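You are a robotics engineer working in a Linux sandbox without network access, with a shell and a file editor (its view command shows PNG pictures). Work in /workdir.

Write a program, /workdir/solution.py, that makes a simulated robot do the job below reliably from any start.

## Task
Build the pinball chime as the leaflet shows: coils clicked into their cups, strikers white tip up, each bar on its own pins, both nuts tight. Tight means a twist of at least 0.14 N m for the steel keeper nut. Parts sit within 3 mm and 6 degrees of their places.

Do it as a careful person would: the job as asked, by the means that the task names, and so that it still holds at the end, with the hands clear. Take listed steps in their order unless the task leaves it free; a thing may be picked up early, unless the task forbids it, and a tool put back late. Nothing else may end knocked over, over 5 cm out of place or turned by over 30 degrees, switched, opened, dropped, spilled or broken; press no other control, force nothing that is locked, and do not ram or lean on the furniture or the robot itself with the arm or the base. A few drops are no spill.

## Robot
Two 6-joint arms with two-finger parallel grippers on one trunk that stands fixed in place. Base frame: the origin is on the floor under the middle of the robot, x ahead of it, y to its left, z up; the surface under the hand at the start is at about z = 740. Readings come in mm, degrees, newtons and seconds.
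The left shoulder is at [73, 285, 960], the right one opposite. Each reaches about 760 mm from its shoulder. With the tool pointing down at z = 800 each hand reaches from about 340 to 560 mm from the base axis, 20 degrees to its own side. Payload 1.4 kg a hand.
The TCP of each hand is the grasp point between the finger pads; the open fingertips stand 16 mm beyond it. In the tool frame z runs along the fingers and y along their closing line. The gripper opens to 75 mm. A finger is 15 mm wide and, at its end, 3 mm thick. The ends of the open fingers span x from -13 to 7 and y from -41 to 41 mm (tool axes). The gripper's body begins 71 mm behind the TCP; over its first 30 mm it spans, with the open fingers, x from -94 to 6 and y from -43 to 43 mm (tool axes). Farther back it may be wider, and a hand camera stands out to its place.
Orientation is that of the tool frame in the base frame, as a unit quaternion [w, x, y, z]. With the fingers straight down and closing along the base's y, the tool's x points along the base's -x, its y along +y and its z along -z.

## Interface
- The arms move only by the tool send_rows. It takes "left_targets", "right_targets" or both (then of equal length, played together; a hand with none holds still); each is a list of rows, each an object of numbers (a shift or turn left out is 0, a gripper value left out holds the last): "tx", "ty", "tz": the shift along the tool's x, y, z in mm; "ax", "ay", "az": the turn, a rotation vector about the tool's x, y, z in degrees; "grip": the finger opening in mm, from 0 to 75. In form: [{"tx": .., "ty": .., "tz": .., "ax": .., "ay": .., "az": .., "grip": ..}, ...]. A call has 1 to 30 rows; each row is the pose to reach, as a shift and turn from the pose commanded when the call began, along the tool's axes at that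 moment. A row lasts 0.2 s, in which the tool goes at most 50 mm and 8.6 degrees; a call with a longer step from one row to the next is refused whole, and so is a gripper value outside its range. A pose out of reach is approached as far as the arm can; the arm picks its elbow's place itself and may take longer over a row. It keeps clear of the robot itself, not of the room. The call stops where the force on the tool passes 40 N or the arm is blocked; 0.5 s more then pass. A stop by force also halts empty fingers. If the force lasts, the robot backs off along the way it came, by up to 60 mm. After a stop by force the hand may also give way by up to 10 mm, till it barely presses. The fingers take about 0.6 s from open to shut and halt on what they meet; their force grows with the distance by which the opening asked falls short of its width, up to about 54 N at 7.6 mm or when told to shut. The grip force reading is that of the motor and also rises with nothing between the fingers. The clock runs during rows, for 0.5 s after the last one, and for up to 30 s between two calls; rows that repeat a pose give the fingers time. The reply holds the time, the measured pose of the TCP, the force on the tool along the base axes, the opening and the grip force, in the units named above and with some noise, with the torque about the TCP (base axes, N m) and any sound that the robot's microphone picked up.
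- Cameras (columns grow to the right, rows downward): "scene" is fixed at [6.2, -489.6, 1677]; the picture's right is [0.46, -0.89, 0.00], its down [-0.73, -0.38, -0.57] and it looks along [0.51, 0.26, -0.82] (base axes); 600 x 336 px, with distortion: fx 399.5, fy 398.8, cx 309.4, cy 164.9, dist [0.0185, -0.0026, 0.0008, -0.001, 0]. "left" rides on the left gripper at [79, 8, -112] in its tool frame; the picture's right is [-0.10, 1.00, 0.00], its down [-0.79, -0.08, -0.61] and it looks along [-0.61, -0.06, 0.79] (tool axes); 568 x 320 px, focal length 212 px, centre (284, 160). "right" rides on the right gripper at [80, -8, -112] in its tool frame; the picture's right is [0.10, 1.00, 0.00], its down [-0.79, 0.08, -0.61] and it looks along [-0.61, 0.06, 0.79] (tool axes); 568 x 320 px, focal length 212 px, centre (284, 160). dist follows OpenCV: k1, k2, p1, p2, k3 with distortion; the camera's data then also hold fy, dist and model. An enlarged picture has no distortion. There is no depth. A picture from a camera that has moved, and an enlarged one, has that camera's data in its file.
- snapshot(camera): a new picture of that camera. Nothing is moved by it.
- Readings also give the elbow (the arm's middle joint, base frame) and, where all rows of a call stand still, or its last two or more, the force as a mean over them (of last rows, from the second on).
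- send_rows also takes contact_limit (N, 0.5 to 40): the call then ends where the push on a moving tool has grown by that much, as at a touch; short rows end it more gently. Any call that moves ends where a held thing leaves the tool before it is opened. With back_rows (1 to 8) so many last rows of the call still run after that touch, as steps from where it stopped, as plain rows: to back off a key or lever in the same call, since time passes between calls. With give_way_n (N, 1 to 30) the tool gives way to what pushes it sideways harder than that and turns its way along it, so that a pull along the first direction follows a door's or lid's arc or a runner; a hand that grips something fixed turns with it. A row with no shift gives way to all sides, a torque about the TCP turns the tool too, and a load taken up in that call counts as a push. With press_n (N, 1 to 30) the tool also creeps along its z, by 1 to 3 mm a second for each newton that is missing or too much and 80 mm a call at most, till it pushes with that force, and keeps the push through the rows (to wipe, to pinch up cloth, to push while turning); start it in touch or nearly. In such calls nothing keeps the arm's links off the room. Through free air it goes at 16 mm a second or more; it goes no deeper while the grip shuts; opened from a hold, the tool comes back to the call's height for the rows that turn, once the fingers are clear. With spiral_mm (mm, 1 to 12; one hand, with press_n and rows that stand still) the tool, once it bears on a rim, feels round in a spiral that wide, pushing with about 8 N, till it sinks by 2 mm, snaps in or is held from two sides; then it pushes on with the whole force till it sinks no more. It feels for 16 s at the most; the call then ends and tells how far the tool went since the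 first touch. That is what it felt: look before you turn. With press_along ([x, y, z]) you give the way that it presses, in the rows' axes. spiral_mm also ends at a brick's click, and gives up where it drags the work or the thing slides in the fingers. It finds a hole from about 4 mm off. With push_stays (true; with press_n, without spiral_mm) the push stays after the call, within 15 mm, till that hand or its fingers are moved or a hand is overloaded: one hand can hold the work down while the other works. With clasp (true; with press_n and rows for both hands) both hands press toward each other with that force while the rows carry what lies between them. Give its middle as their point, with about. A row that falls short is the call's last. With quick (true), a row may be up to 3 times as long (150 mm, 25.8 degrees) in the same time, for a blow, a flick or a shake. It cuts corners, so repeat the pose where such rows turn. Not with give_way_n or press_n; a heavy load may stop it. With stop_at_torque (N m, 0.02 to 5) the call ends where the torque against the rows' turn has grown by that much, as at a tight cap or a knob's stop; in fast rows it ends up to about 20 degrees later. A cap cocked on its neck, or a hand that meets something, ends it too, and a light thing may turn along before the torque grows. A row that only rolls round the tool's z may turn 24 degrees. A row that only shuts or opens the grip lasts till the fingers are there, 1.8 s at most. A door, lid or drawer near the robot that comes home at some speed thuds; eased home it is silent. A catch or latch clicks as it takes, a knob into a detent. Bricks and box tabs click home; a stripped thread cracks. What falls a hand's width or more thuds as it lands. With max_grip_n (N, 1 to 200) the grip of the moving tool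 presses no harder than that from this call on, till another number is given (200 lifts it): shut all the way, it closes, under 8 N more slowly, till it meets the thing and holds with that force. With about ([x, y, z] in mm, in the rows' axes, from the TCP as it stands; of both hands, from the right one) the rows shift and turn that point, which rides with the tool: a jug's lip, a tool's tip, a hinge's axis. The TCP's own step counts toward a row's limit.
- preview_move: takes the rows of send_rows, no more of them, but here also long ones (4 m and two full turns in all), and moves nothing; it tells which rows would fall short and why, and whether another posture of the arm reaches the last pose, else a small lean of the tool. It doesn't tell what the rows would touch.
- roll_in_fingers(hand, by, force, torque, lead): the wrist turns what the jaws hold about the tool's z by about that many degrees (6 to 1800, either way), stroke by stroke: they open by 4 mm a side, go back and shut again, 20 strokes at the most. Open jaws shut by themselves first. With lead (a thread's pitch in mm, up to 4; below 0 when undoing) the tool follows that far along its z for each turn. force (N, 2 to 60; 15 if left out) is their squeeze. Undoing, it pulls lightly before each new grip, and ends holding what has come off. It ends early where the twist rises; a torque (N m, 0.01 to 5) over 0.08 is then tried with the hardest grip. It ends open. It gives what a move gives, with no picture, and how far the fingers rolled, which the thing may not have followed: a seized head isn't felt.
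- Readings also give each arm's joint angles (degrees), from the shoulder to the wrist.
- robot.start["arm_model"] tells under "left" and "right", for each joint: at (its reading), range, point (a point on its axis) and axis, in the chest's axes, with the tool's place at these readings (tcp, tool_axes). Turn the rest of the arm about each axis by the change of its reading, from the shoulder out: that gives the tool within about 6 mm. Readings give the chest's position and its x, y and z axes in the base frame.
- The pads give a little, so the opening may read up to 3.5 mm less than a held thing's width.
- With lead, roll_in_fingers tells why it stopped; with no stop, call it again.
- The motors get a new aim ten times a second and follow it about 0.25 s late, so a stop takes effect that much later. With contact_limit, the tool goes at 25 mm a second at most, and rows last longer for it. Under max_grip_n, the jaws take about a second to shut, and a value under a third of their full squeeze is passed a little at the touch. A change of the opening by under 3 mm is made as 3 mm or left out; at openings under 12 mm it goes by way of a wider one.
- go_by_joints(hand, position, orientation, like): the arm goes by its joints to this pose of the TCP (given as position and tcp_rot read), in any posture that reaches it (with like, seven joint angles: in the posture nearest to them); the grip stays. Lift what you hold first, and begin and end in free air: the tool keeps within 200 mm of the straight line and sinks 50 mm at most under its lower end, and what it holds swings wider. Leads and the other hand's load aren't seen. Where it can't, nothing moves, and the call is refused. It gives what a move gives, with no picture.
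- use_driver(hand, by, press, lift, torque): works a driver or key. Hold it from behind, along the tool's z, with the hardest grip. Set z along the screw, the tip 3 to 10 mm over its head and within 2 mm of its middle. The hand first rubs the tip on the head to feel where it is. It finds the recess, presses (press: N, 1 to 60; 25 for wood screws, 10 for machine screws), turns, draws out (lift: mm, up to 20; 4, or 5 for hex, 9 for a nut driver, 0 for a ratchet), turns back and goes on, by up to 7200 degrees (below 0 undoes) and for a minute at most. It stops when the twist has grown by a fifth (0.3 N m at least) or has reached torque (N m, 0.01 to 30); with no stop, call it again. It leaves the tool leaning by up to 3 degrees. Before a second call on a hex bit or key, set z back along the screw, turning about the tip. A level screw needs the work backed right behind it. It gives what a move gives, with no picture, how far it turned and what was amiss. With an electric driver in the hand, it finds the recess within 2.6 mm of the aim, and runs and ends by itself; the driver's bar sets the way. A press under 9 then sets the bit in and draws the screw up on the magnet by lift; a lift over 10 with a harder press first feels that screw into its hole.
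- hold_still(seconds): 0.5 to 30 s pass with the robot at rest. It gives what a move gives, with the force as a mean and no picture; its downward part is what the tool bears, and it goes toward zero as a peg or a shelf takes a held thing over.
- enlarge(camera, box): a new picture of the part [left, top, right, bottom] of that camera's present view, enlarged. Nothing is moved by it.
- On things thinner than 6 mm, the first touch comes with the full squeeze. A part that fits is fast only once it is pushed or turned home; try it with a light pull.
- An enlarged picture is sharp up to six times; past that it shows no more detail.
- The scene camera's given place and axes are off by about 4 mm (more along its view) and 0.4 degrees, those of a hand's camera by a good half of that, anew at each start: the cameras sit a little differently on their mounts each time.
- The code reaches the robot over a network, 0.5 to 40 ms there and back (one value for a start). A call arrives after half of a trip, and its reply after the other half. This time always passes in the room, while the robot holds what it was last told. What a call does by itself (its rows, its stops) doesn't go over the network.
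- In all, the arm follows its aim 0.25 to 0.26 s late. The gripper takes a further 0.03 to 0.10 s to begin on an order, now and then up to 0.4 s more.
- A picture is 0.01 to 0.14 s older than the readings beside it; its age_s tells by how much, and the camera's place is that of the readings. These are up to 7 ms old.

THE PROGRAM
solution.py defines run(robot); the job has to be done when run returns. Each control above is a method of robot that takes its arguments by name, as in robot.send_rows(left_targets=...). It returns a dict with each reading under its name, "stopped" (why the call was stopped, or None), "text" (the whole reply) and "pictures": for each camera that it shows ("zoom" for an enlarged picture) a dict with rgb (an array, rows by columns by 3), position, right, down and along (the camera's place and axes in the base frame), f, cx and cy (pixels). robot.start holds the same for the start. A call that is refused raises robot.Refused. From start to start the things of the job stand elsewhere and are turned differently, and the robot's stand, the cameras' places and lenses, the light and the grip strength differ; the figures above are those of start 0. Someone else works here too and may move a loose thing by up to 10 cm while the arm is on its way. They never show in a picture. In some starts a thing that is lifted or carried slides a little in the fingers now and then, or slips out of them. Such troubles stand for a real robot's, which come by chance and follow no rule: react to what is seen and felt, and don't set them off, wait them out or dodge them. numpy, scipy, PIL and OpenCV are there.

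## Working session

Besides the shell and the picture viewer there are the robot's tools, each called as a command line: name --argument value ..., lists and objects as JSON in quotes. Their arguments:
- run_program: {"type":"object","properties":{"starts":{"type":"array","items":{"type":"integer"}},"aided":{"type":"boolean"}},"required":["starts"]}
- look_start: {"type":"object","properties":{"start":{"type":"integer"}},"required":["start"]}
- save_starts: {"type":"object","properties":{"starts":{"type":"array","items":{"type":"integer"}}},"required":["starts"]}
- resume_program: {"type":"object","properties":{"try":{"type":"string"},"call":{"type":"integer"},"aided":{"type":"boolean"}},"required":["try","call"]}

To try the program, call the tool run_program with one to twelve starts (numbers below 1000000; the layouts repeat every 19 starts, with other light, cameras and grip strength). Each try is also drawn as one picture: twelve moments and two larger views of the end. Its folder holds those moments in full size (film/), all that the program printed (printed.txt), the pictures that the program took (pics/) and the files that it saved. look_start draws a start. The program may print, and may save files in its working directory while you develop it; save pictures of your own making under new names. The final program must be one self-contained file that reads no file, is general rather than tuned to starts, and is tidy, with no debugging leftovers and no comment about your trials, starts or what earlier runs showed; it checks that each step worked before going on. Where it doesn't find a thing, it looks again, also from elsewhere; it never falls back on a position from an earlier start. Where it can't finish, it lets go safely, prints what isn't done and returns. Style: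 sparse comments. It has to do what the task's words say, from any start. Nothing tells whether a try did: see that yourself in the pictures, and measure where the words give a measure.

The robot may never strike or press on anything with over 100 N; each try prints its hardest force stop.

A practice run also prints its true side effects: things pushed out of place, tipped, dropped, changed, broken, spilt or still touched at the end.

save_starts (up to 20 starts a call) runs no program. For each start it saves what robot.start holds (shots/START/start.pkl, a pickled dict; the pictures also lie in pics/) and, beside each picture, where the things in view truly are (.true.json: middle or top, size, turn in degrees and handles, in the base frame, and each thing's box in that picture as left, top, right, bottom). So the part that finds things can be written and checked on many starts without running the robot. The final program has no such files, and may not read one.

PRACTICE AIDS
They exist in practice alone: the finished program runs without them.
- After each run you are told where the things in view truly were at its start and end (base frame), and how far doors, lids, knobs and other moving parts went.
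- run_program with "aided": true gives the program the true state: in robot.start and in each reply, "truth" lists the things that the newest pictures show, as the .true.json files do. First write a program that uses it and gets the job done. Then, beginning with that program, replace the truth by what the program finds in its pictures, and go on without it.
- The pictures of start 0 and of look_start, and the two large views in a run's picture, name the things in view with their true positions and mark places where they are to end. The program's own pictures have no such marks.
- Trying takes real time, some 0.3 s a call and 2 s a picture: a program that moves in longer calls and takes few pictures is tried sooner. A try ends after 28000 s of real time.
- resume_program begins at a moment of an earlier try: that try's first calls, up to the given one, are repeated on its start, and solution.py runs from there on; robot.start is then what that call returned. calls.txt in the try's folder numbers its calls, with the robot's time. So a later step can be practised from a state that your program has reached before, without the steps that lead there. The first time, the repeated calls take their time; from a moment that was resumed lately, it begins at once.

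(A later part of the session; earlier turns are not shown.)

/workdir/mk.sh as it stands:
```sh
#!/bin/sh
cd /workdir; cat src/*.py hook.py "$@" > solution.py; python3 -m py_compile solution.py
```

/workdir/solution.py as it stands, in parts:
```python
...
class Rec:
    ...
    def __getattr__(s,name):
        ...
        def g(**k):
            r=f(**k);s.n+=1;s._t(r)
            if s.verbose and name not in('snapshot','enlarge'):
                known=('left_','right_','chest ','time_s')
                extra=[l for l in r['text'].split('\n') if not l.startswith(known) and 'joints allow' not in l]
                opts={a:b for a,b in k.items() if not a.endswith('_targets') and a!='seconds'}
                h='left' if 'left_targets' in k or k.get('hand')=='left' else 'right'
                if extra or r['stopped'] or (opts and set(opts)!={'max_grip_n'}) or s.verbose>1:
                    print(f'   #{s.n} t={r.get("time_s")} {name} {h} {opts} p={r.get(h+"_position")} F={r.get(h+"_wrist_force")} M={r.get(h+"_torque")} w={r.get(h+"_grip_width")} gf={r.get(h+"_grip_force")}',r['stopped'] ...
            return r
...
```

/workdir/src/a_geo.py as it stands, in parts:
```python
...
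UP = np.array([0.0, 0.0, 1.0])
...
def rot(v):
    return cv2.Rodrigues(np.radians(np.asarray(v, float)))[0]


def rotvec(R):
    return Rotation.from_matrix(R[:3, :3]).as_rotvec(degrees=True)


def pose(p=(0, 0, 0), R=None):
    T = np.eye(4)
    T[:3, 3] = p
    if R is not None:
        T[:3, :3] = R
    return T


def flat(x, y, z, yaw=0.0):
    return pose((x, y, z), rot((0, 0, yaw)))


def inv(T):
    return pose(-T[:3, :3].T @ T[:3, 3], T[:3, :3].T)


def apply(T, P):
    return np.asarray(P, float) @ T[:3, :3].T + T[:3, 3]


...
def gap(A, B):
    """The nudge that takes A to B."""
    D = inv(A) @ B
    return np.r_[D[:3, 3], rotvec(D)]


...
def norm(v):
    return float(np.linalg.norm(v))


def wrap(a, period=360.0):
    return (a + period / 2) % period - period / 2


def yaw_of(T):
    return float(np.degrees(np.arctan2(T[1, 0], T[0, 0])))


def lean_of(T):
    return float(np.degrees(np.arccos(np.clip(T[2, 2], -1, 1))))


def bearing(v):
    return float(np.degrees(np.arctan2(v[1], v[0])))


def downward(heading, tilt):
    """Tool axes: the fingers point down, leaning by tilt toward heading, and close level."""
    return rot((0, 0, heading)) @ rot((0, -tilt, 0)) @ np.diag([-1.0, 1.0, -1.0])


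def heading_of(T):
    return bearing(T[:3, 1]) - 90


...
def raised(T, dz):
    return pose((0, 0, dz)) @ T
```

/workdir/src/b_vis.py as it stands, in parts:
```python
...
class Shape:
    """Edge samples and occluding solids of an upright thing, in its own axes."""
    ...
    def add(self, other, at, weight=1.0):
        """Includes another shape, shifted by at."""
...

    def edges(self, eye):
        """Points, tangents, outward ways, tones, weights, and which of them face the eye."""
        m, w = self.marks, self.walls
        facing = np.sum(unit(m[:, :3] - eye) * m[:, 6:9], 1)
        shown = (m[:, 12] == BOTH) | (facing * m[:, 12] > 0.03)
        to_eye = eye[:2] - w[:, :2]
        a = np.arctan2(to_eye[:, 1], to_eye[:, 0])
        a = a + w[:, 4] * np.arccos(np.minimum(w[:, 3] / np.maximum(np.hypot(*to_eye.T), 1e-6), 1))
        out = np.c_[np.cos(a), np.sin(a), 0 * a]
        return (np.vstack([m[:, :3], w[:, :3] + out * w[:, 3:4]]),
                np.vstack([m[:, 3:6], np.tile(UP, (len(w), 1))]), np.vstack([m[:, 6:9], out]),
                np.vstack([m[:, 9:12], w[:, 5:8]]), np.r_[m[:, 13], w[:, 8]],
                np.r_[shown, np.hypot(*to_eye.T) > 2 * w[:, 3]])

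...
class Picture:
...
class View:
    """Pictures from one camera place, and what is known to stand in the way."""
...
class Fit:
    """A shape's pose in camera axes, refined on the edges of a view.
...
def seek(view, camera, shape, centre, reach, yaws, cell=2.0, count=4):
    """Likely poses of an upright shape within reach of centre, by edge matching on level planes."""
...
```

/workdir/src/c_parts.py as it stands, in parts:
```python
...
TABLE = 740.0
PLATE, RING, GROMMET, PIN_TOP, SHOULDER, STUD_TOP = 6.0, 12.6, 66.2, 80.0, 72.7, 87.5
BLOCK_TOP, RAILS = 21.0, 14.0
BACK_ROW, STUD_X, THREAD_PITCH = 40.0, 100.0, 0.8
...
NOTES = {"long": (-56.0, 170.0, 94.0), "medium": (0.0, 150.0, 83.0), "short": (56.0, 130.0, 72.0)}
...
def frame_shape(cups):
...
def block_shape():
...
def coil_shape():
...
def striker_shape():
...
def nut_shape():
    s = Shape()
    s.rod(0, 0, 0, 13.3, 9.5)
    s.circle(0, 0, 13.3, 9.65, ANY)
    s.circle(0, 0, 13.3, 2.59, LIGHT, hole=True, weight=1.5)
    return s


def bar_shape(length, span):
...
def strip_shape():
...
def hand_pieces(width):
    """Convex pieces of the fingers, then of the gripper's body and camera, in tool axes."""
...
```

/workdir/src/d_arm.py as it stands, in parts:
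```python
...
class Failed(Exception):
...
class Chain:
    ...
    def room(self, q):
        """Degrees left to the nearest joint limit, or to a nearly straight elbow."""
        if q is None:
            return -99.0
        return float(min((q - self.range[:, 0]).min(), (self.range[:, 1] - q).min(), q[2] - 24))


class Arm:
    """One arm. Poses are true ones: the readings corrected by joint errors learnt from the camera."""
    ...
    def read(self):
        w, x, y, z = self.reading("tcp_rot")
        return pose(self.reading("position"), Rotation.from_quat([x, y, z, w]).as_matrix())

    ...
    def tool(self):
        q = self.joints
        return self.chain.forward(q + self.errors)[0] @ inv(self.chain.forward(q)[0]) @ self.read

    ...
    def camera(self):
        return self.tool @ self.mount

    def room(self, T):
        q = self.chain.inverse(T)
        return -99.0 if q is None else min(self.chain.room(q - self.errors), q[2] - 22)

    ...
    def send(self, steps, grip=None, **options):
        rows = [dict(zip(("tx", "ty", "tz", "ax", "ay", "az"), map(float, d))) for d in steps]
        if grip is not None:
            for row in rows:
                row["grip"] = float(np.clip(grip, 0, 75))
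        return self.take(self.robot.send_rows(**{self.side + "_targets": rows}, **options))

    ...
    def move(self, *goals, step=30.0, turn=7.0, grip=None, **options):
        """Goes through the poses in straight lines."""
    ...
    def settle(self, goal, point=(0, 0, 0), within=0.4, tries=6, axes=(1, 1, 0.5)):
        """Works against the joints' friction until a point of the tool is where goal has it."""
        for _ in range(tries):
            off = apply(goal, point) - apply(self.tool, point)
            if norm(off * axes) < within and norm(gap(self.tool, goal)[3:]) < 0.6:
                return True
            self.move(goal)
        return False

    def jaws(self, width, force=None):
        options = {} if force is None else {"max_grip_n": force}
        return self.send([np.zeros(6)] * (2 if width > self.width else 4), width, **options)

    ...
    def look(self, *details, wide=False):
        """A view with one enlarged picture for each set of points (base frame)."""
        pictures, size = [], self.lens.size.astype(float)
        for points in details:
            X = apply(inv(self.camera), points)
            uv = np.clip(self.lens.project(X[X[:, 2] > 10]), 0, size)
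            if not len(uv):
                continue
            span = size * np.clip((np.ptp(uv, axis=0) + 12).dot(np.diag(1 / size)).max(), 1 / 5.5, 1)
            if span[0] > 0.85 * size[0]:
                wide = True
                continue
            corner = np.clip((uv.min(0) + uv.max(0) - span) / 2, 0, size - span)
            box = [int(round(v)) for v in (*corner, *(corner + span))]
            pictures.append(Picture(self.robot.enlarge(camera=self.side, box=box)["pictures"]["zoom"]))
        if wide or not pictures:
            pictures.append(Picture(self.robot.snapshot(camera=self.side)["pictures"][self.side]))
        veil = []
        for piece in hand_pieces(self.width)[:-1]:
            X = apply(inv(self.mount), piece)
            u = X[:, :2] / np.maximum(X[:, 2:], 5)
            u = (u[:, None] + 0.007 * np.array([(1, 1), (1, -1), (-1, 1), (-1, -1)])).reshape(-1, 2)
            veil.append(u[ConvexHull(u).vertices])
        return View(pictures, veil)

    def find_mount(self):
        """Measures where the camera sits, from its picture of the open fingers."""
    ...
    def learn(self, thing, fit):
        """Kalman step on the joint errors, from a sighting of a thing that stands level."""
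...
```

```bash
cd /workdir; python3 - <<'E'
s=open('src/b_vis.py').read()
s=s.replace('''    def edges(self, eye):''','''    def cloud(self):
        """Points on the solids' tops and sides."""
        points = []
        for x, y, z0, z1, r in self.rods:
            a = np.linspace(0, 2 * np.pi, int(r) + 4, endpoint=False)
            points += [np.c_[x + k * np.cos(a), y + k * np.sin(a), 0 * a + z]
                       for k, z in [(r, z) for z in np.arange(z1, z0, -6.0)] + [(r / 2, z1)]]
        for x0, y0, _, x1, y1, z in self.boxes:
            grid = np.meshgrid(*(np.linspace(a, b, int((b - a) / 8) + 2) for a, b in ((x0, x1), (y0, y1))), z)
            points.append(np.reshape(grid, (3, -1)).T)
        return np.vstack(points)

    def corners(self):
        points = np.vstack([self.marks[:, :3], self.walls[:, :3]])
        low, high = points.min(0), points.max(0)
        return np.array([(x, y, z) for x in (low[0], high[0]) for y in (low[1], high[1]) for z in (0, high[2])])

    def edges(self, eye):''')
open('src/b_vis.py','w').write(s)
s=open('src/d_arm.py').read()
s=s.replace('''            self.move(goal)
        return False
''','''            if self.move(goal)["stopped"] or norm(self.force - calm) > 12:
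                break
        return False
''').replace('''        for _ in range(tries):
            off = apply(goal''','''        calm = self.force
        for _ in range(tries):
            off = apply(goal''')
open('src/d_arm.py','w').write(s)
E
cat > src/e_things.py <<'E'


# ---------------------------------------------------------------- things and grasps

CLEAR = TABLE + STUD_TOP + 14


class Thing:
    """Something upright on the table. Its place is relative to its bed, if it stands on another thing."""

    def __init__(self, name, shape, level, period=360):
        self.name, self.own, self.level, self.period = name, shape, level, period
        self.bed, self.place, self.riders = None, None, []

    @property
    def T(self):
        return self.place if self.bed is None else self.bed.T @ self.place

    @T.setter
    def T(self, T):
        self.place = T if self.bed is None else inv(self.bed.T) @ T

    @property
    def shape(self):
        s = Shape().add(self.own, (0, 0, 0))
        for rider in self.riders:
            s.add(rider.own, rider.place[:3, 3], 0.3)
        return s

    def set_on(self, bed, place):
        if self.bed:
            self.bed.riders.remove(self)
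        self.bed, self.place = bed, place
        if bed:
            bed.riders.append(self)


class Part(Thing):
    """A part to be fitted; round ones have no period.

    It is pinched across width, pinch[0] above its foot and pinch[1] beyond the TCP,
    with the hand heading along way (own axes).
    """

    def __init__(self, kind, name, shape, level, width, pinch, force, way=None, shifts=(0,)):
        super().__init__(name, shape, level, 0 if way is None else 180)
        self.kind, self.width, self.pinch, self.force = kind, width, pinch, force
        self.way, self.shifts = way or 0, shifts

    def hold(self, tilt, shift):
        """The tool's pose in the part's axes."""
        return flat(0, 0, 0, self.way) @ pose((shift, 0, self.pinch[0]), downward(0, tilt)) @ pose((0, 0, -self.pinch[1]))


class Hand:
    """The room that the hand takes up between two openings."""

    def __init__(self, narrow, wide):
        pieces = [np.vstack(pair) for pair in zip(hand_pieces(narrow), hand_pieces(wide))]
        self.points = np.vstack(pieces)
        faces = [np.unique(ConvexHull(piece).equations.round(5), axis=0) for piece in pieces]
        self.faces, self.firsts = np.vstack(faces), np.cumsum([0] + [len(f) for f in faces[:-1]])

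    def clearance(self, T, cloud):
        P = apply(inv(T), cloud)
        P = P[(P[:, 2] < 40) & (np.abs(P[:, 1]) < 90) & (np.abs(P[:, 0]) < 125)]
        apart = np.maximum.reduceat(P @ self.faces[:, :3].T + self.faces[:, 3], self.firsts, 1)
        return float(min(apart.min(initial=30), apply(T, self.points)[:, 2].min() - TABLE + 3))


def stance(arm, part, hold, site, hand, cloud, rise):
    """The best turn about its own axis for a part held so at site: a merit (0 to 1 if it will do) and the turn."""
    way = bearing(site[:3, 3] - arm.chain.base)
    level = heading_of(site @ hold)
    spins = (0, 180) if part.period else wrap(way + np.array([0, -10, 10, -20, 20, -30, 30, -45, 45, -60, 60]) - level)
    best = -9.0, 0.0
    for spin in spins:
        T = site @ flat(0, 0, 0, spin) @ hold
        cost = abs(wrap(heading_of(T) - way)) / 600
        merit = min((hand.clearance(T, cloud) - 2) / 6, 1 - cost)
        if merit > best[0]:
            merit = min(merit, (arm.room(T) - 2) / 12)
        if merit > best[0]:
            merit = min(merit, (arm.room(raised(T, rise)) + 2) / 10)
        if merit > best[0]:
            best = merit, spin
    return best
E
cat > src/f_job.py <<'E'


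# ---------------------------------------------------------------- finding things

class Bench:
    """The two arms, and where everything is."""

    def __init__(self, robot):
        state = {k: v for k, v in robot.start.items() if k != "pictures"}
        self.arms = [Arm(robot, side, state) for side in ("left", "right")]
        self.frame = Thing("frame", frame_shape(NOTES), TABLE)
        self.block = Thing("parts block", block_shape(), TABLE)
        on_block, on_rest = TABLE + BLOCK_TOP, TABLE + RAILS
        self.coils = [Part("coil", "coil", coil_shape(), on_block, 31, (27, 2), 60) for _ in NOTES]
        self.strikers = [Part("striker", "striker", striker_shape(), TABLE + 5, 11, (42, 5), 30) for _ in NOTES]
        self.nuts = [Part("nut", "nut", nut_shape(), on_block, 20, (8.5, 10), 25) for _ in range(2)]
        self.bars = {note: Part("bar", note + " bar", bar_shape(length, span), on_rest, 32, (2, 8), 40, 90, (0, -15))
                     for note, (_, length, span) in NOTES.items()}
        self.strip = Part("strip", "keeper strip", strip_shape(), on_rest, 20, (2.5, 10), 40, 0, (0, -28, 28, -78))
        for k in range(3):
            self.coils[k].set_on(self.block, flat(64 * (k - 1), 68, BLOCK_TOP))
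            self.strikers[k].set_on(self.block, flat(62 * (k - 1), 0.4, 5))
        for nut, x in zip(self.nuts, (-35, 35)):
            nut.set_on(self.block, flat(x, -64.7, BLOCK_TOP))
        self.things = [self.frame, self.block, self.strip, *self.bars.values(),
                       *self.coils, *self.strikers, *self.nuts]
        self.busy, self.trained = None, []

    def standing(self):
        held = [arm.load for arm in self.arms]
        return [t for t in self.things if t not in held and (t.bed or t).place is not None]

    def cloud(self, but):
        return np.vstack([apply(t.T, t.own.cloud()) for t in self.standing() if t is not but])

    def screen(self, arm, view, thing):
        """Tells the view what may hide a thing."""
        back = inv(arm.camera)
        view.solids = [(t.own, back @ t.T) for t in self.standing() if t is not thing and t.bed is not thing]
        if arm.load not in (None, thing):
            view.solids.append((arm.load.own, inv(arm.mount) @ arm.held))

    def match(self, arm, view, thing, T, slack):
        """Fits a standing thing that is within slack of T."""
        loose = 1 if arm in self.trained else 4
        if isinstance(thing, Part):
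            lean = 0.5 * loose if thing.period else 0.3
            sigma = (slack, slack, loose * (2 if thing.bed is None else 0.4), lean, lean, slack / 2 if thing.period else 0.01)
        else:
            sigma = (slack + 4 * loose,) * 3 + (loose, loose, 3)
        fit = Fit(view, thing.shape, inv(arm.camera) @ T, sigma, slack)
        enough = fit.count > (0.25 * len(thing.own.marks) if thing.period else 12)
        fit.good = enough and fit.score > (0.62 if isinstance(thing, Part) else 0.6)
        return fit

    def scan(self, arm, view, thing, centre, reach, yaws):
        cell = 1.5 if not thing.period else 2.0 if reach < 50 else 4.0 if thing.level == TABLE else 3.0
        found = seek(view, arm.camera, thing.shape, np.r_[centre[:2], thing.level], reach, yaws, cell, 6)
        fits = [self.match(arm, view, thing, T, 4 * cell) for T in found]
        return max(fits, key=lambda fit: fit.good + fit.score)

    def note(self, arm, thing, fit):
        if thing.period and thing.bed is None:
            if thing.place is None:
                thing.T = arm.camera @ fit.T
            arm.learn(thing, fit)
        thing.T = arm.camera @ fit.T

    def sight(self, arm, view, thing):
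        """Updates a thing's pose from a view; it may have been moved."""
        self.screen(arm, view, thing)
        fit = self.match(arm, view, thing, thing.T, 4)
        if fit.score < 0.75 or not fit.good:
            turns = yaw_of(thing.T) + np.arange(-6, 7, 2) if thing.period else [0]
            again = self.scan(arm, view, thing, thing.T[:3, 3], 24, turns)
            fit = max(fit, again, key=lambda f: f.good + f.score)
        if fit.good:
            self.note(arm, thing, fit)
        return fit.good

    def discover(self, arm, things, centre, reach):
        """Searches all that the hand camera sees from where it is."""
        view = arm.look_round()
        for thing in things:
            self.screen(arm, view, thing)
            fit = self.scan(arm, view, thing, centre, reach, np.arange(0, thing.period, 4))
            if fit.good and fit.score > 0.68:
                thing.place = None
                self.note(arm, thing, fit)

    # ------------------------------------------------------------ getting about

    def home(self, arm):
        return pose((280, 0.93 * arm.chain.base[1], 980), downward(0, 0))

    def over(self, arm, T):
        """T, raised till the hand and its load clear everything."""
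        points = np.vstack(hand_pieces(arm.width) + ([apply(arm.held, arm.load.own.corners())] if arm.load else []))
        return raised(T, max(0.0, CLEAR - apply(T, points)[:, 2].min()))

    def travel(self, arm, goal, grip=None):
        if self.busy not in (None, arm):
            self.park(self.busy)
        self.busy = arm
        up = self.over(arm, arm.tool)
        if up[2, 3] - arm.tool[2, 3] > 3:
            arm.move(up, step=15)
        arm.move(self.over(arm, goal), grip=grip)

    def park(self, arm):
        self.busy = None
        self.travel(arm, self.home(arm))
        self.busy = None

    def viewpoint(self, arm, point, height, swing=0.0, back=30.0):
        """A pose in reach from which the camera sees a point ahead of the fingers."""
        way = bearing(point - arm.chain.base)
        for tilt in (0, 10, 20, 30, 40):
            for short in (0, 40, 80) if tilt < 40 else range(0, 400, 40):
                spot = point[:2] - (short - back) * rot((0, 0, way))[:2, 0] - height * np.tan(np.radians(tilt)) * rot((0, 0, way + swing))[:2, 0]
                T = pose((*spot, TABLE + height), downward(way + swing, tilt))
                if arm.room(T) > 5:
                    return T
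        return self.home(arm)

    def train(self, arm):
        """Learns an arm's joint errors from views of the frame."""
        if arm in self.trained:
            return
        for height, swing in ((190, 0), (150, -35), (150, 35), (130, 0)):
            self.travel(arm, self.viewpoint(arm, self.frame.T[:3, 3], height, swing), 75)
            view = arm.look(apply(self.frame.T, self.frame.own.corners()), wide=True)
            self.screen(arm, view, self.frame)
            fit = self.scan(arm, view, self.frame, self.frame.T[:3, 3], 140, yaw_of(self.frame.T) + np.arange(-32, 33, 4))
            if fit.good:
                self.note(arm, self.frame, fit)
        self.trained.append(arm)

    def survey(self):
        for arm in self.arms:
            self.park(arm)
            if not arm.find_mount():
                arm.find_mount()
        for arm in self.arms[::-1]:
            if self.frame.place is None:
                self.discover(arm, [self.frame], np.array([500.0, 0.0]), 420)
        if self.frame.place is None:
            raise Failed("the frame was not found")
        for arm in self.arms:
            self.train(arm)
            side = np.sign(arm.chain.base[1])
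            for x, y in ((260, 0), (160, -120)):
                missing = [t for t in self.things if t.bed is None and t.place is None]
                point = apply(self.frame.T, (-side * x, y, 0))
                wanted = [t for t in missing if (t is self.block) == (side < 0)]
                if wanted:
                    self.travel(arm, self.viewpoint(arm, point, 240), 0)
                    self.discover(arm, wanted, point, 300)


# ---------------------------------------------------------------- picking and placing

class Builder(Bench):
    GAPE = 14.0

    def rise(self, site):
        return CLEAR - site[2, 3]

    def plan(self, parts, site):
        """The arm, part and hold that do best at both ends of the way to site."""
        best = -9.0, None
        for part in parts:
            hand, cloud = Hand(part.width, part.width + self.GAPE), self.cloud(part)
            for arm in self.arms:
                for tilt in range(0, 51, 4):
                    for shift in part.shifts:
                        hold, cost = part.hold(tilt, shift), tilt / 100 + abs(shift) / 200
                        merit = 1.0
                        for T in (site, part.T):
                            if merit > 0 and merit - cost + 1 > best[0]:
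                                merit = min(merit, stance(arm, part, hold, T, hand, cloud, self.rise(T))[0])
                        if merit > 0 and merit - cost + 1 > best[0]:
                            best = merit - cost + 1, (arm, part, hold)
        return best[1]

    def see_part(self, arm, part):
        points = apply(part.T, part.own.corners())
        view = arm.look(points, wide=True) if part.bed is None else \
            arm.look(points, apply(part.bed.T, part.bed.own.corners()))
        return (part.bed is None or self.sight(arm, view, part.bed)) and self.sight(arm, view, part)

    def pick(self, arm, part, hold):
        hand = Hand(part.width, part.width + self.GAPE)
        spin = flat(0, 0, 0, stance(arm, part, hold, part.T, hand, self.cloud(part), self.rise(part.T))[1])
        self.travel(arm, raised(part.T @ spin @ hold, 70), 60)
        point = (0, 0, part.pinch[1])
        top = part.own.corners()[:, 2].max() - part.pinch[0] + 16 - part.pinch[1]
        for height in (top + 8, 0):
            if not self.see_part(arm, part):
                raise Failed(f"the {part.name} was not seen")
            arm.move(raised(part.T @ spin @ hold, height), step=12, grip=part.width + self.GAPE)
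            arm.settle(raised(part.T @ spin @ hold, height), point, 0.8, 3)
        for _ in range(2):
            if not self.see_part(arm, part):
                raise Failed(f"the {part.name} was not seen")
            if norm(apply(part.T @ spin @ hold, point) - apply(arm.tool, point)) < 1.2:
                break
            arm.settle(part.T @ spin @ hold, point, 0.6, 4)
        arm.jaws(0, part.force)
        if abs(arm.width - part.width + 1) > 3.5:
            raise Failed(f"the {part.name} was not gripped")
        self.see_part(arm, part)
        arm.load, arm.held = part, inv(arm.tool) @ part.T @ spin
        part.set_on(None, None)
        arm.move(raised(arm.tool, 25), step=6)

    def see_load(self, arm, view):
        """Measures how the load sits in the fingers."""
        part = arm.load
        self.screen(arm, view, part)
        start, pivot = inv(arm.mount) @ arm.held, apply(inv(arm.held), (0, 0, part.pinch[1]))
        spin = 1.0 if part.period else 0.01
        fit = Fit(view, part.own, start, (0.5, 0.5, 0.5, 0.7, 0.7, 0.7 * spin), 1.5, pivot)
        wide = Fit(view, part.own, start, (3, 3, 3, 5, 5, 3 * spin), 6, pivot)
        if wide.score > fit.score + 0.1:
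            fit = wide
        if fit.score > 0.5:
            arm.held = arm.mount @ fit.T
        return fit.score > 0.5

    def offset(self, arm, seat, spots):
        """Looks, and gives the load's pose in the axes of its seat."""
        load = arm.tool @ arm.held
        details = [np.vstack([apply(load, spot), apply(self.frame.T @ seat, spot * (1, 1, 0.3))]) for spot in spots]
        view = arm.look(*details, apply(self.frame.T, self.frame.own.corners()))
        if not self.sight(arm, view, self.frame):
            raise Failed("the frame was not seen")
        if not self.see_load(arm, view):
            raise Failed("the load was not seen")
        return inv(self.frame.T @ seat) @ arm.tool @ arm.held

    def line_up(self, arm, seat, spots, height, within, tries=4):
        """Brings the load to a height over its seat."""
        for k in range(tries + 1):
            off = self.offset(arm, seat, spots)
            error = max(norm((apply(off, spot.mean(0)) - spot.mean(0))[:2]) for spot in spots)
            if error < within and abs(off[2, 3] - height) < 1.5 and lean_of(off) < 1.2 or k == tries:
                return error
            goal = self.frame.T @ seat @ flat(0, 0, height) @ inv(arm.held)
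            arm.move(goal, step=12)
            arm.settle(goal, arm.held[:3, 3], 0.7 * within)

    def carry(self, arm, seat, entry):
        """Takes the load to just above its seat; gives the seat turned to suit the hand, and the spots to watch."""
        part = arm.load
        hand, site = Hand(part.width, part.width + self.GAPE), self.frame.T @ seat
        seat = seat @ flat(0, 0, 0, stance(arm, part, inv(arm.held), site, hand, self.cloud(part), self.rise(site))[1])
        spots = [part.own.corners()]
        self.travel(arm, self.frame.T @ seat @ inv(arm.held))
        self.line_up(arm, seat, spots, entry + 14, 1.5, 1)
        self.line_up(arm, seat, spots, entry + 3, 0.35)
        return seat, spots
E
python3 - <<'E'
s=open('/workdir/src/d_arm.py').read()
s=s.replace('''        veil = []
        for piece in hand_pieces''','''        return View(pictures, self.veil())

    def look_round(self):
        w, h = self.lens.size
        boxes = [[int(v) for v in (x * w, y * h, (x + 0.38) * w, (y + 0.38) * h)] for x in (0, 0.31, 0.62) for y in (0, 0.35)]
        zooms = [Picture(self.robot.enlarge(camera=self.side, box=box)["pictures"]["zoom"]) for box in boxes]
        return View(zooms + self.look().pictures, self.veil())

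    def veil(self):
        """Outlines of the hand in its own camera's picture."""
        veil = []
        for piece in hand_pieces''').replace("        return View(pictures, veil)\n","        return veil\n")
open('/workdir/src/d_arm.py','w').write(s)
E
cat > hook.py <<'E'

# ---- development hooks
import pickle as _pk, time as _tm, traceback as _tb, os as _os, functools as _ft
np.set_printoptions(precision=2,suppress=True,linewidth=220)
_LOG=open('log.txt','w')
def say(*a,both=False):
    print(*a,file=_LOG,flush=True)
    if both: print(*a)
class Rec:
    def __init__(s,robot,verbose=1):
        s._r=robot;s.start=robot.start;s.Refused=robot.Refused;s.n=0;s.verbose=verbose;s.truth=robot.start.get('truth',[]);globals()['REC']=s
    def __getattr__(s,name):
        f=getattr(s._r,name)
        def g(**k):
            r=f(**k);s.n+=1;s.truth=r.get('truth') or s.truth
            if name not in('snapshot','enlarge'):
                known=('left_','right_','chest ','time_s','stops so far')
                extra=[l for l in r['text'].split('\n') if not l.startswith(known) and 'joints allow' not in l and l!=r['stopped']]
                opts={a:b for a,b in k.items() if not a.endswith('_targets') and a!='seconds'}
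                h='left' if 'left_targets' in k or k.get('hand')=='left' else 'right' if 'right_targets' in k or 'hand' in k else getattr(s,'h','left');s.h=h
                rows=k.get(h+'_targets');d='' if not rows else f'{len(rows)}r {np.array(list(rows[-1].values())).round(1)}'
                if extra or r['stopped'] or opts or s.verbose>1:
                    say(f'   #{s.n} t={r.get("time_s")} {name[:9]} {h[0]} {d} {opts or ""} p={r.get(h+"_position")} F={r.get(h+"_wrist_force")} M={r.get(h+"_torque")} w={r.get(h+"_grip_width")} gf={r.get(h+"_grip_force")}',r['stopped'] or '',extra or '')
            return r
        return g
def canvas(view,S=3):
    b=view.pictures[0];k0=S*212.5/b.f if b.f<1000 else 1;W,H=b.size
    M=cv2.resize(b.rgb,(int(W*k0),int(H*k0)),interpolation=cv2.INTER_CUBIC)
    F=b.f*k0;C=(b.c+.5)*k0-.5
    for p in view.pictures[1:]:
        k=F/p.f;A=np.array([[k,0,C[0]-k*p.c[0]],[0,k,C[1]-k*p.c[1]]])
        cv2.warpAffine(p.rgb,A,M.shape[1::-1],M,flags=cv2.INTER_LINEAR,borderMode=cv2.BORDER_TRANSPARENT)
    return M,F,C
def _wrap(cls,name):
    def deco(f):
        old=getattr(cls,name)
        setattr(cls,name,lambda *a,**k:f(old,*a,**k))
    return deco
def _pose(T): return np.r_[T[:3,3],rotvec(T)]
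_os.makedirs('views',exist_ok=True)
def _keep(tag,view,shape,T):
    V=dict(pics=[dict(rgb=cv2.imencode('.jpg',p.rgb,[1,95])[1],f=p.f,c=p.c,pose=p.pose) for p in view.pictures],veil=view.veil,solids=[(vars(a),b) for a,b in view.solids],shape=vars(shape),T=T)
    _pk.dump(V,open(f'views/{REC.n:04d}_{tag.replace(" ","_")}.pkl','wb'))
@_wrap(Bench,'match')
def _(old,s,arm,view,thing,T,slack):
    f=old(s,arm,view,thing,T,slack);s._fits=getattr(s,'_fits',[])+[f];return f
@_wrap(Bench,'note')
def _(old,s,arm,thing,fit):
    pre=gap(thing.T,arm.camera@fit.T) if (thing.bed or thing).place is not None else None
    old(s,arm,thing,fit);s._noted=fit
    say(f'  #{REC.n} {arm.side[0]} sees {thing.name} {fit.score:.2f} n={fit.count} d={pre} at {_pose(thing.T)}',*(['err',arm.errors] if arm not in s.trained else []))
@_wrap(Bench,'sight')
def _(old,s,arm,view,thing):
    s._fits=[];r=old(s,arm,view,thing);f=s._noted if r else max(s._fits,key=lambda f:f.score)
    if not r: say(f'  #{REC.n} MISSED',thing.name,[(round(f.score,2),f.count) for f in s._fits])
    if not r or KEEP: _keep(thing.name,view,thing.shape,f.T)
    return r
@_wrap(Bench,'discover')
def _(old,s,arm,things,*a):
    s._fits=[];r=old(s,arm,things,*a);say(f'  #{REC.n} discover',[t.name for t in things],[round(f.score,2) for f in s._fits]);return r
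@_wrap(Builder,'see_load')
def _(old,s,arm,view):
    h=arm.held;r=old(s,arm,view);T=inv(arm.mount)@arm.held
    f=Fit(view,arm.load.own,T,(.01,)*6,.5)
    say(f'  #{REC.n} load {arm.load.name} {r} {f.score:.2f} n={f.count} d={gap(h,arm.held)} y={apply(arm.held,(0,0,arm.load.pinch[0]))}')
    if not r or KEEP: _keep('load',view,arm.load.own,T)
    return r
@_wrap(Builder,'offset')
def _(old,s,arm,*a):
    r=old(s,arm,*a);say(f'  #{REC.n} OFFSET',_pose(r),'F',arm.force);return r
@_wrap(Builder,'plan')
def _(old,s,parts,site,*a):
    t=_tm.time();r=old(s,parts,site,*a)
    say(f'#{REC.n} PLAN',parts[0].name,r and (r[0].side,r[1].T[:3,3],'tilt',round(lean_of(r[2]@pose(R=rot((180,0,0))))),r[2][:3,3]),round(_tm.time()-t,1),'s');return r
KEEP=True
E
cat > e3.py <<'E'
def run(robot):
    robot=Rec(robot,2);b=Builder(robot)
    try:
        b.survey()
        x,_,span=NOTES['long'];seat=flat(x,BACK_ROW-span/2,PLATE)
        arm,part,hold=b.plan(b.coils,b.frame.T@seat)
        b.pick(arm,part,hold)
        seat,spots=b.carry(arm,seat,RING-PLATE)
        down=arm.tool[:3,:3].T@-UP
        for k in range(4):
            arm.send([np.r_[down*3,0,0,0]]);b.offset(arm,seat,spots)
        for n in (8,16,25,30):
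            r=arm.send([np.zeros(6)]*15,press_n=n,press_along=list(map(float,down)));b.offset(arm,seat,spots)
            if 'click' in r['text']: break
        arm.jaws(45);arm.load=None;part.set_on(b.frame,seat);b.travel(arm,arm.tool);b.see_part(arm,part);say(_pose(inv(seat)@part.place))
    except Exception: say(_tb.format_exc(),both=True)
E
./mk.sh e3.py
```

```text
(no output)
```

run_program --starts '[2]'

```text
start 2: the program ran to its end; ended at 123 s after 158 calls; force stops 1, the hardest at 40 N; side effects: ch coil0 is still touched; ch bar long is still touched; picture: runs/008_start2/film.png
truly, at the start (base frame, mm): chime frame middle [502.0, 109.0, 784.0], turned -78.0 degrees; chime striker middle [542.0, -95.0, 773.0], turned -77.0 degrees; long chime bar middle [476.0, 335.0, 756.0], turned -48.0 degrees; chime striker middle [556.0, -156.0, 773.0], turned -77.0 degrees; medium chime bar middle [388.0, 433.0, 756.0], turned -48.0 degrees; chime striker middle [569.0, -216.0, 773.0], turned -77.0 degrees; short chime bar middle [432.0, 384.0, 756.0], turned -48.0 degrees; red keeper strip middle [332.0, 238.0, 756.0], turned -78.0 degrees; chime coil middle [608.0, -78.0, 781.0], turned -77.0 degrees; chime coil middle [622.0, -141.0, 781.0], turned -77.0 degrees; chime coil middle [636.0, -203.0, 781.0], turned -77.0 degrees; steel keeper nut middle [485.0, -136.0, 768.0], turned -77.0 degrees; steel keeper nut middle [500.0, -204.0, 768.0], turned -77.0 degrees; keeper rest middle [332.0, 238.0, 747.0], turned 12.0 degrees; chime bar rest middle [432.0, 384.0, 747.0], turned -48.0 degrees; chime parts block middle [556.0, -156.0, 750.0], turned -77.0 degrees
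truly, at the end (base frame, mm): chime frame middle [502.0, 109.0, 784.0], turned -79.0 degrees; chime striker middle [542.0, -95.0, 773.0], turned -77.0 degrees; long chime bar middle [479.0, 331.0, 764.0], turned -46.0 degrees; chime striker middle [556.0, -156.0, 773.0], turned -77.0 degrees; medium chime bar middle [388.0, 433.0, 756.0], turned -48.0 degrees; chime striker middle [569.0, -216.0, 773.0], turned -77.0 degrees; short chime bar middle [432.0, 384.0, 756.0], turned -48.0 degrees; red keeper strip middle [332.0, 238.0, 756.0], turned -78.0 degrees; chime coil middle [501.0, 137.0, 773.0], turned -106.0 degrees; chime coil middle [622.0, -141.0, 781.0], turned -77.0 degrees; chime coil middle [636.0, -203.0, 781.0], turned -77.0 degrees; steel keeper nut middle [485.0, -136.0, 768.0], turned -77.0 degrees; steel keeper nut middle [500.0, -204.0, 768.0], turned -77.0 degrees; keeper rest middle [332.0, 238.0, 747.0], turned 12.0 degrees; chime bar rest middle [432.0, 384.0, 747.0], turned -48.0 degrees; chime leaflet middle [790.0, 178.0, 873.0], turned -78.0 degrees
Traceback (most recent call last):
  File "solution.py", line 1217, in run
    r=arm.send([np.zeros(6)]*15,press_n=n,press_along=list(map(float,down)));b.offset(arm,seat,spots)
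                                                                             ~~~~~~~~^^^^^^^^^^^^^^^^
  File "solution.py", line 1166, in <lambda>
    setattr(cls,name,lambda *a,**k:f(old,*a,**k))
                                   ~^^^^^^^^^^^^
  File "solution.py", line 1199, in _
    r=old(s,arm,*a);say(f'  #{REC.n} OFFSET',_pose(r),'F',arm.force);return r
  File "solution.py", line 1106, in offset
    raise Failed("the load was not seen")
<run_path>.Failed: the load was not seen
```

```bash
cd /workdir; cut -c1-250 runs/008_start2/log.txt | grep -v '^   #.* send_rows . [0-9]*r .*\]  p=' | head -120; tail -32 runs/008_start2/log.txt | grep '^   #' | cut -c1-420
```

```text
  #15 r sees frame 0.84 n=793 d=None at [507.16 107.08 740.35  -0.16   0.09 -78.45] err [ 0.51 -0.52  0.4  -1.98  1.82 -1.  ]
  #15 discover ['frame'] [0.84, 0.29, 0.36, 0.48, 0.19, 0.25]
  #18 l sees frame 0.88 n=865 d=[ 4.33  0.83  2.33  2.26 -0.11 -2.43] at [498.06 107.21 740.08   0.09  -0.1  -78.84] err [-0.64  0.26 -0.09  1.52 -0.78  1.54]
  #21 l sees frame 0.85 n=747 d=[ 0.4  -0.94  0.66 -0.12 -0.04 -0.14] at [497.16 106.77 740.36  -0.02  -0.02 -78.8 ] err [-0.63  0.33 -0.12  1.51 -0.75  1.74]
  #24 l sees frame 0.91 n=680 d=[-2.94  1.46 -0.48  0.03  0.16  0.38] at [497.28 109.78 740.04   0.05   0.06 -78.75] err [-0.64  0.15  0.17  1.39 -0.82  1.4 ]
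  #27 l sees frame 0.87 n=772 d=[ 2.23 -0.8   0.06 -0.02 -0.19 -0.21] at [496.93 107.69 740.04  -0.07  -0.06 -78.94] err [-0.64  0.16  0.17  1.41 -0.79  1.41]
  #35 l sees long bar 0.77 n=144 d=None at [466.76 337.01 755.03  -0.24   0.42 131.4 ]
  #35 l sees medium bar 0.87 n=134 d=None at [379.51 435.   755.26   0.21   0.22 131.43]
  #35 l sees short bar 0.89 n=145 d=None at [422.46 385.74 754.78  -0.04   0.2  131.42]
  #35 discover ['keeper strip', 'long bar', 'medium bar', 'short bar'] [0.85, 0.85, 0.22, 0.11, 0.13, 0.19, 0.77, 0.63, 0.44, 0.25, 0.2, 0.23, 0.87, 0.53, 0.0, 0.22, 0.35, 0.37, 0.89, 0.37, 0.33, 0.35, 0.34, 0.27]
  #43 l sees keeper strip 0.89 n=143 d=None at [324.75 238.67 753.77   0.1   -0.02 100.81]
  #43 discover ['keeper strip'] [0.89, 0.55, 0.89, 0.7, 0.63, 0.46]
  #47 r sees frame 0.84 n=846 d=[-2.1  10.8   3.14  0.11  0.99  0.71] at [509.04 109.02 740.06   0.23   0.47 -78.03] err [ 0.27  0.5  -0.97 -1.23  1.92 -1.5 ]
  #50 r sees frame 0.86 n=740 d=[ 0.14  0.02  0.36 -0.05 -0.14 -0.17] at [509.42 108.64 740.12   0.03   0.3  -78.16] err [ 0.28  0.64 -1.17 -1.13  1.99 -1.56]
  #53 r sees frame 0.85 n=803 d=[1.06 1.66 0.44 0.16 0.22 0.01] at [510.56 107.9  740.07   0.16   0.32 -78.14] err [ 0.37  0.74 -1.32 -0.96  2.09 -1.49]
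  #56 r sees frame 0.85 n=792 d=[-0.55 -1.93 -0.96 -0.04 -0.2   0.04] at [508.86 107.89 739.57   0.02   0.14 -78.11] err [ 0.36  0.68 -1.3  -0.97  2.12 -1.51]
  #64 r sees parts block 0.85 n=824 d=None at [ 563.82 -159.56  740.2    -0.18   -0.02  -77.19]
  #64 discover ['parts block'] [0.85, 0.85, 0.46, 0.85, 0.85, 0.29]
#64 PLAN coil ('left', array([615.97, -82.03, 760.93]), 'tilt', 48, array([-1.49,  0.  , 28.34])) 5.3 s
  #68 l sees parts block 0.88 n=536 d=[-4.7  -8.55  3.42  0.81 -0.13 -0.29] at [ 553.86 -156.3   740.74    0.2    -0.3   -77.26]
  #68 l sees coil 0.89 n=114 d=[ 0.36  0.22 -0.28 -0.04  0.05  0.  ] at [606.25 -79.18 761.73   0.2   -0.23 -77.26]
  #73 l sees parts block 0.87 n=628 d=[-0.66 -1.17 -0.03 -0.11 -0.01  0.03] at [ 552.56 -155.99  740.26    0.06   -0.16  -77.2 ]
  #73 l sees coil 0.90 n=126 d=[-0.17 -0.12  0.09  0.08 -0.02  0.  ] at [604.77 -78.66 761.14   0.11  -0.16 -77.2 ]
  #79 l sees parts block 0.77 n=482 d=[-0.73 -0.36 -0.   -0.08 -0.12 -0.  ] at [ 552.15 -155.18  740.12   -0.06   -0.17  -77.21]
  #79 l sees coil 0.65 n=118 d=[ 0.63  0.22 -0.03  0.23 -0.26 -0.  ] at [604.75 -78.39 760.78   0.01  -0.54 -77.21]
  #83 l sees parts block 0.77 n=502 d=[-0.31  1.09  0.74  0.06 -0.07  0.2 ] at [ 552.71 -154.67  740.39   -0.05   -0.18  -77.06]
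  #83 l sees coil 0.70 n=118 d=[-0.06 -0.07  0.08  0.18 -0.1   0.  ] at [605.02 -77.71 761.16   0.11  -0.76 -77.06]
   #88 t=68.7 send_rows l 4r [0. 0. 0. 0. 0. 0. 0.] {'max_grip_n': 60} p=[605.3, -82.8, 800.7] F=[-1.5, -0.1, -0.1] M=[-0.06, -0.03, -0.02] w=31.2 gf=57.3  
  #90 l sees parts block 0.74 n=500 d=[-0.55 -0.27 -0.87 -0.05  0.09 -0.17] at [ 552.32 -154.36  739.79   -0.03   -0.09  -77.24]
  #90 l sees coil 0.74 n=85 d=[-1.57 -1.26  0.17 -0.1   0.57 77.24] at [603.33 -76.33 760.74  -0.04  -0.08  -0.  ]
  #95 l sees frame 0.85 n=561 d=[ -3.2  -11.27  -1.76   0.02   0.01  -0.37] at [499.5  108.82 738.92   0.07  -0.01 -78.47]
  #95 load coil True 0.68 n=84 d=[ 0.15 -0.09 -0.02 -0.11 -0.19  0.  ] y=[ 0.22 -0.27  2.62]
  #95 OFFSET [11.7  -6.95 98.92 -0.96 -0.82  1.14] F [ 4.7 -0.5 -2.7]
  #100 l sees frame 0.80 n=453 d=[ 0.01 -0.79 -1.46 -0.13  0.06 -0.02] at [499.27 108.6  738.37   0.04  -0.01 -78.52]
  #100 load coil True 0.70 n=85 d=[-0.04  0.    0.06 -0.02 -0.04  0.  ] y=[ 0.2  -0.33  2.57]
  #100 OFFSET [ 0.86 -0.99 21.94 -0.04 -0.38 -0.28] F [-2.4  0.8 -0.6]
  #102 l sees frame 0.80 n=453 d=[ 0.04 -0.01 -0.01 -0.01 -0.02 -0.02] at [499.53 108.5  738.88   0.03  -0.08 -78.53]
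  #102 load coil True 0.68 n=84 d=[-0.01  0.04  0.03 -0.01 -0.    0.  ] y=[ 0.2  -0.33  2.51]
  #102 OFFSET [ 0.84 -0.92 22.   -0.02 -0.39 -0.26] F [-2.4  0.8 -0.6]
  #111 l sees frame 0.73 n=360 d=[-0.26  0.12  0.49  0.02  0.01  0.04] at [499.55 108.7  739.52   0.04  -0.09 -78.49]
  #111 load coil True 0.70 n=84 d=[-0.05  0.02  0.04 -0.09  0.04  0.  ] y=[ 0.22 -0.35  2.43]
  #111 OFFSET [ 0.55 -0.62 10.39 -0.07  0.12  0.14] F [ 0.7 -0.5 -1.1]
  #120 l sees frame 0.73 n=350 d=[ 0.2  -0.5  -0.51 -0.04  0.02 -0.11] at [499.27 108.45 739.33   0.03  -0.07 -78.57]
  #120 load coil True 0.71 n=84 d=[ 0.04 -0.    0.   -0.08 -0.09  0.  ] y=[ 0.25 -0.35  2.4 ]
  #120 OFFSET [ 0.31  0.28 10.03 -0.14 -0.26  0.07] F [ 1.3 -1.2 -0.6]
  #125 l sees frame 0.71 n=358 d=[ 0.73 -0.4  -0.26 -0.04  0.02 -0.13] at [499.27 107.9  739.36   0.02  -0.05 -78.65]
  #125 load coil True 0.73 n=84 d=[ 0.01  0.06  0.03  0.05 -0.15 -0.  ] y=[ 0.26 -0.4   2.35]
  #125 OFFSET [ 0.45  0.8   9.81  0.18 -0.16  0.24] F [ 0.1  0.3 -1.3]
  #134 l sees frame 0.75 n=338 d=[-0.95  0.7   0.41  0.09 -0.06  0.12] at [499.56 108.83 739.75   0.03  -0.13 -78.54]
  #134 load coil True 0.72 n=84 d=[ 0.05 -0.05  0.01 -0.12 -0.07 -0.  ] y=[ 0.26 -0.38  2.34]
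  #134 OFFSET [-0.71 -0.39  8.87 -0.11  0.16 -0.19] F [ 0.9 -0.5 -1.6]
  #137 l sees frame 0.73 n=346 d=[ 0.95 -0.81 -0.11 -0.01  0.02 -0.19] at [499.1  108.02 739.72   0.04  -0.09 -78.68]
  #137 load coil True 0.71 n=84 d=[-0.06  0.07  0.02  0.1   0.02 -0.  ] y=[ 0.27 -0.42  2.3 ]
  #137 OFFSET [ 0.86 -0.98  9.1  -0.15 -0.22 -0.27] F [ 2.2 -0.6 -1.6]
  #140 l sees frame 0.74 n=344 d=[-1.56  1.26 -0.52 -0.05 -0.01  0.27] at [499.8  109.34 739.4   -0.03  -0.08 -78.46]
  #140 load coil True 0.73 n=84 d=[ 0.05 -0.01 -0.01 -0.02 -0.12 -0.  ] y=[ 0.28 -0.43  2.31]
  #140 OFFSET [ 1.49 -1.28  7.37 -0.27 -0.52 -0.22] F [-3.2 -0.1  1.6]
  #143 l sees frame 0.75 n=344 d=[ 0.6  -0.4  -0.08  0.   -0.   -0.01] at [499.5  108.58 739.49  -0.02  -0.09 -78.48]
  #143 load coil True 0.72 n=84 d=[-0.   -0.01  0.01 -0.   -0.02  0.  ] y=[ 0.27 -0.45  2.3 ]
  #143 OFFSET [ 1.51 -1.22  7.38 -0.27 -0.53 -0.21] F [-1.6  1.   1.1]
  #146 l sees frame 0.75 n=344 d=[ 0.64 -0.44 -0.21  0.04 -0.09 -0.06] at [499.26 108.04 739.43  -0.03  -0.18 -78.51]
  #146 load coil True 0.73 n=84 d=[ 0.04 -0.03 -0.   -0.03 -0.03  0.  ] y=[ 0.26 -0.43  2.32]
  #146 OFFSET [ 1.55 -1.24  7.36 -0.39 -0.55 -0.21] F [-1.8  2.   4. ]
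   #147 t=110.3 send_rows l 15r [0. 0. 0. 0. 0. 0.] {'press_n': 8, 'press_along': [0.7392991748912112, 0.004200626842579204, 0.6733640061209855]} p=[486.7, 158.6, 783.4] F=[-5.3, 4.2, 8.2] M=[0.12, -0.01, 0.03] w=31.2 gf=57.3  
  #149 l sees frame 0.75 n=338 d=[ 0.63 -0.57 -0.87  0.01  0.24 -0.12] at [499.14 107.58 739.01   0.14  -0.03 -78.57]
  #149 load coil True 0.69 n=84 d=[-0.02  0.11 -0.    0.12  0.07 -0.  ] y=[ 0.29 -0.41  2.29]
  #149 OFFSET [ 1.52 -1.11  7.13 -1.61  0.08 -0.33] F [-5.3  4.2  8.2]
   #150 t=114.6 send_rows l 15r [0. 0. 0. 0. 0. 0.] {'press_n': 16, 'press_along': [0.7392991748912112, 0.004200626842579204, 0.6733640061209855]} p=[486.9, 159.5, 781.8] F=[-9.9, 7.0, 14.5] M=[0.14, -0.01, 0.03] w=31.2 gf=57.1  
  #152 l sees frame 0.73 n=332 d=[-0.11  0.04 -1.42 -0.07  0.18 -0.04] at [499.46 107.76 738.37   0.2    0.08 -78.58]
  #152 load coil True 0.64 n=84 d=[-0.09  0.05 -0.02  0.17  0.18 -0.  ] y=[ 0.29 -0.42  2.32]
  #152 OFFSET [ 1.27 -1.12  6.96 -3.17  1.23 -0.19] F [-9.9  7.  14.5]
   #153 t=119.0 send_rows l 15r [0. 0. 0. 0. 0. 0.] {'press_n': 25, 'press_along': [0.7392991748912112, 0.004200626842579204, 0.6733640061209855]} p=[487.1, 159.5, 780.4] F=[-15.1, 11.2, 23.3] M=[0.14, 0.08, 0.06] w=31.2 gf=56.7  
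  #155 l sees frame 0.73 n=335 d=[ 0.27 -0.04 -1.24  0.18  0.16 -0.07] at [499.56 107.55 737.97   0.39   0.03 -78.62]
  #155 load coil True 0.64 n=85 d=[-0.01 -0.22 -0.17  0.36  0.2  -0.  ] y=[ 0.15 -0.42  2.73]
  #155 OFFSET [ 1.02 -1.98  6.79 -4.7   2.65 -0.01] F [-15.1  11.2  23.3]
   #156 t=122.7 send_rows l 15r [0. 0. 0. 0. 0. 0.] {'press_n': 30, 'press_along': [0.7392991748912112, 0.004200626842579204, 0.6733640061209855]} p=[504.8, 130.5, 780.2] F=[1.9, -0.6, 0.2] M=[0.29, 0.15, 0.08] w=30.8 gf=57.0 stopped in row 12 (left 
  #158 l sees frame 0.61 n=404 d=[-2.55  2.3   3.84  0.09 -0.39  0.04] at [500.62 109.75 740.96   0.07  -0.2  -78.62]
  #158 load coil False 0.06 n=78 d=[0. 0. 0. 0. 0. 0.] y=[ 0.15 -0.42  2.73]
Traceback (most recent call last):
  File "solution.py", line 1217, in run
    r=arm.send([np.zeros(6)]*15,press_n=n,press_along=list(map(float,down)));b.offset(arm,seat,spots)
                                                                             ~~~~~~~~^^^^^^^^^^^^^^^^
  File "solution.py", line 1166, in <lambda>
    setattr(cls,name,lambda *a,**k:f(old,*a,**k))
                                   ~^^^^^^^^^^^^
  File "solution.py", line 1199, in _
    r=old(s,arm,*a);say(f'  #{REC.n} OFFSET',_pose(r),'F',arm.force);return r
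  File "solution.py", line 1106, in offset
    raise Failed("the load was not seen")
<run_path>.Failed: the load was not seen

   #144 t=106.0 send_rows l 1r [2.2 0.  2.  0.  0.  0. ]  p=[486.9, 158.7, 784.4] F=[-1.8, 2.0, 4.0] M=[0.02, 0.01, 0.05] w=31.2 gf=56.9  
   #147 t=110.3 send_rows l 15r [0. 0. 0. 0. 0. 0.] {'press_n': 8, 'press_along': [0.7392991748912112, 0.004200626842579204, 0.6733640061209855]} p=[486.7, 158.6, 783.4] F=[-5.3, 4.2, 8.2] M=[0.12, -0.01, 0.03] w=31.2 gf=57.3  
   #150 t=114.6 send_rows l 15r [0. 0. 0. 0. 0. 0.] {'press_n': 16, 'press_along': [0.7392991748912112, 0.004200626842579204, 0.6733640061209855]} p=[486.9, 159.5, 781.8] F=[-9.9, 7.0, 14.5] M=[0.14, -0.01, 0.03] w=31.2 gf=57.1  
   #153 t=119.0 send_rows l 15r [0. 0. 0. 0. 0. 0.] {'press_n': 25, 'press_along': [0.7392991748912112, 0.004200626842579204, 0.6733640061209855]} p=[487.1, 159.5, 780.4] F=[-15.1, 11.2, 23.3] M=[0.14, 0.08, 0.06] w=31.2 gf=56.7  
   #156 t=122.7 send_rows l 15r [0. 0. 0. 0. 0. 0.] {'press_n': 30, 'press_along': [0.7392991748912112, 0.004200626842579204, 0.6733640061209855]} p=[504.8, 130.5, 780.2] F=[1.9, -0.6, 0.2] M=[0.29, 0.15, 0.08] w=30.8 gf=57.0 stopped in row 12 (left hand): the force on the tool passed its limit at 40 N (the readings are from after the stop); the commanded pose is now the measured one 
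```

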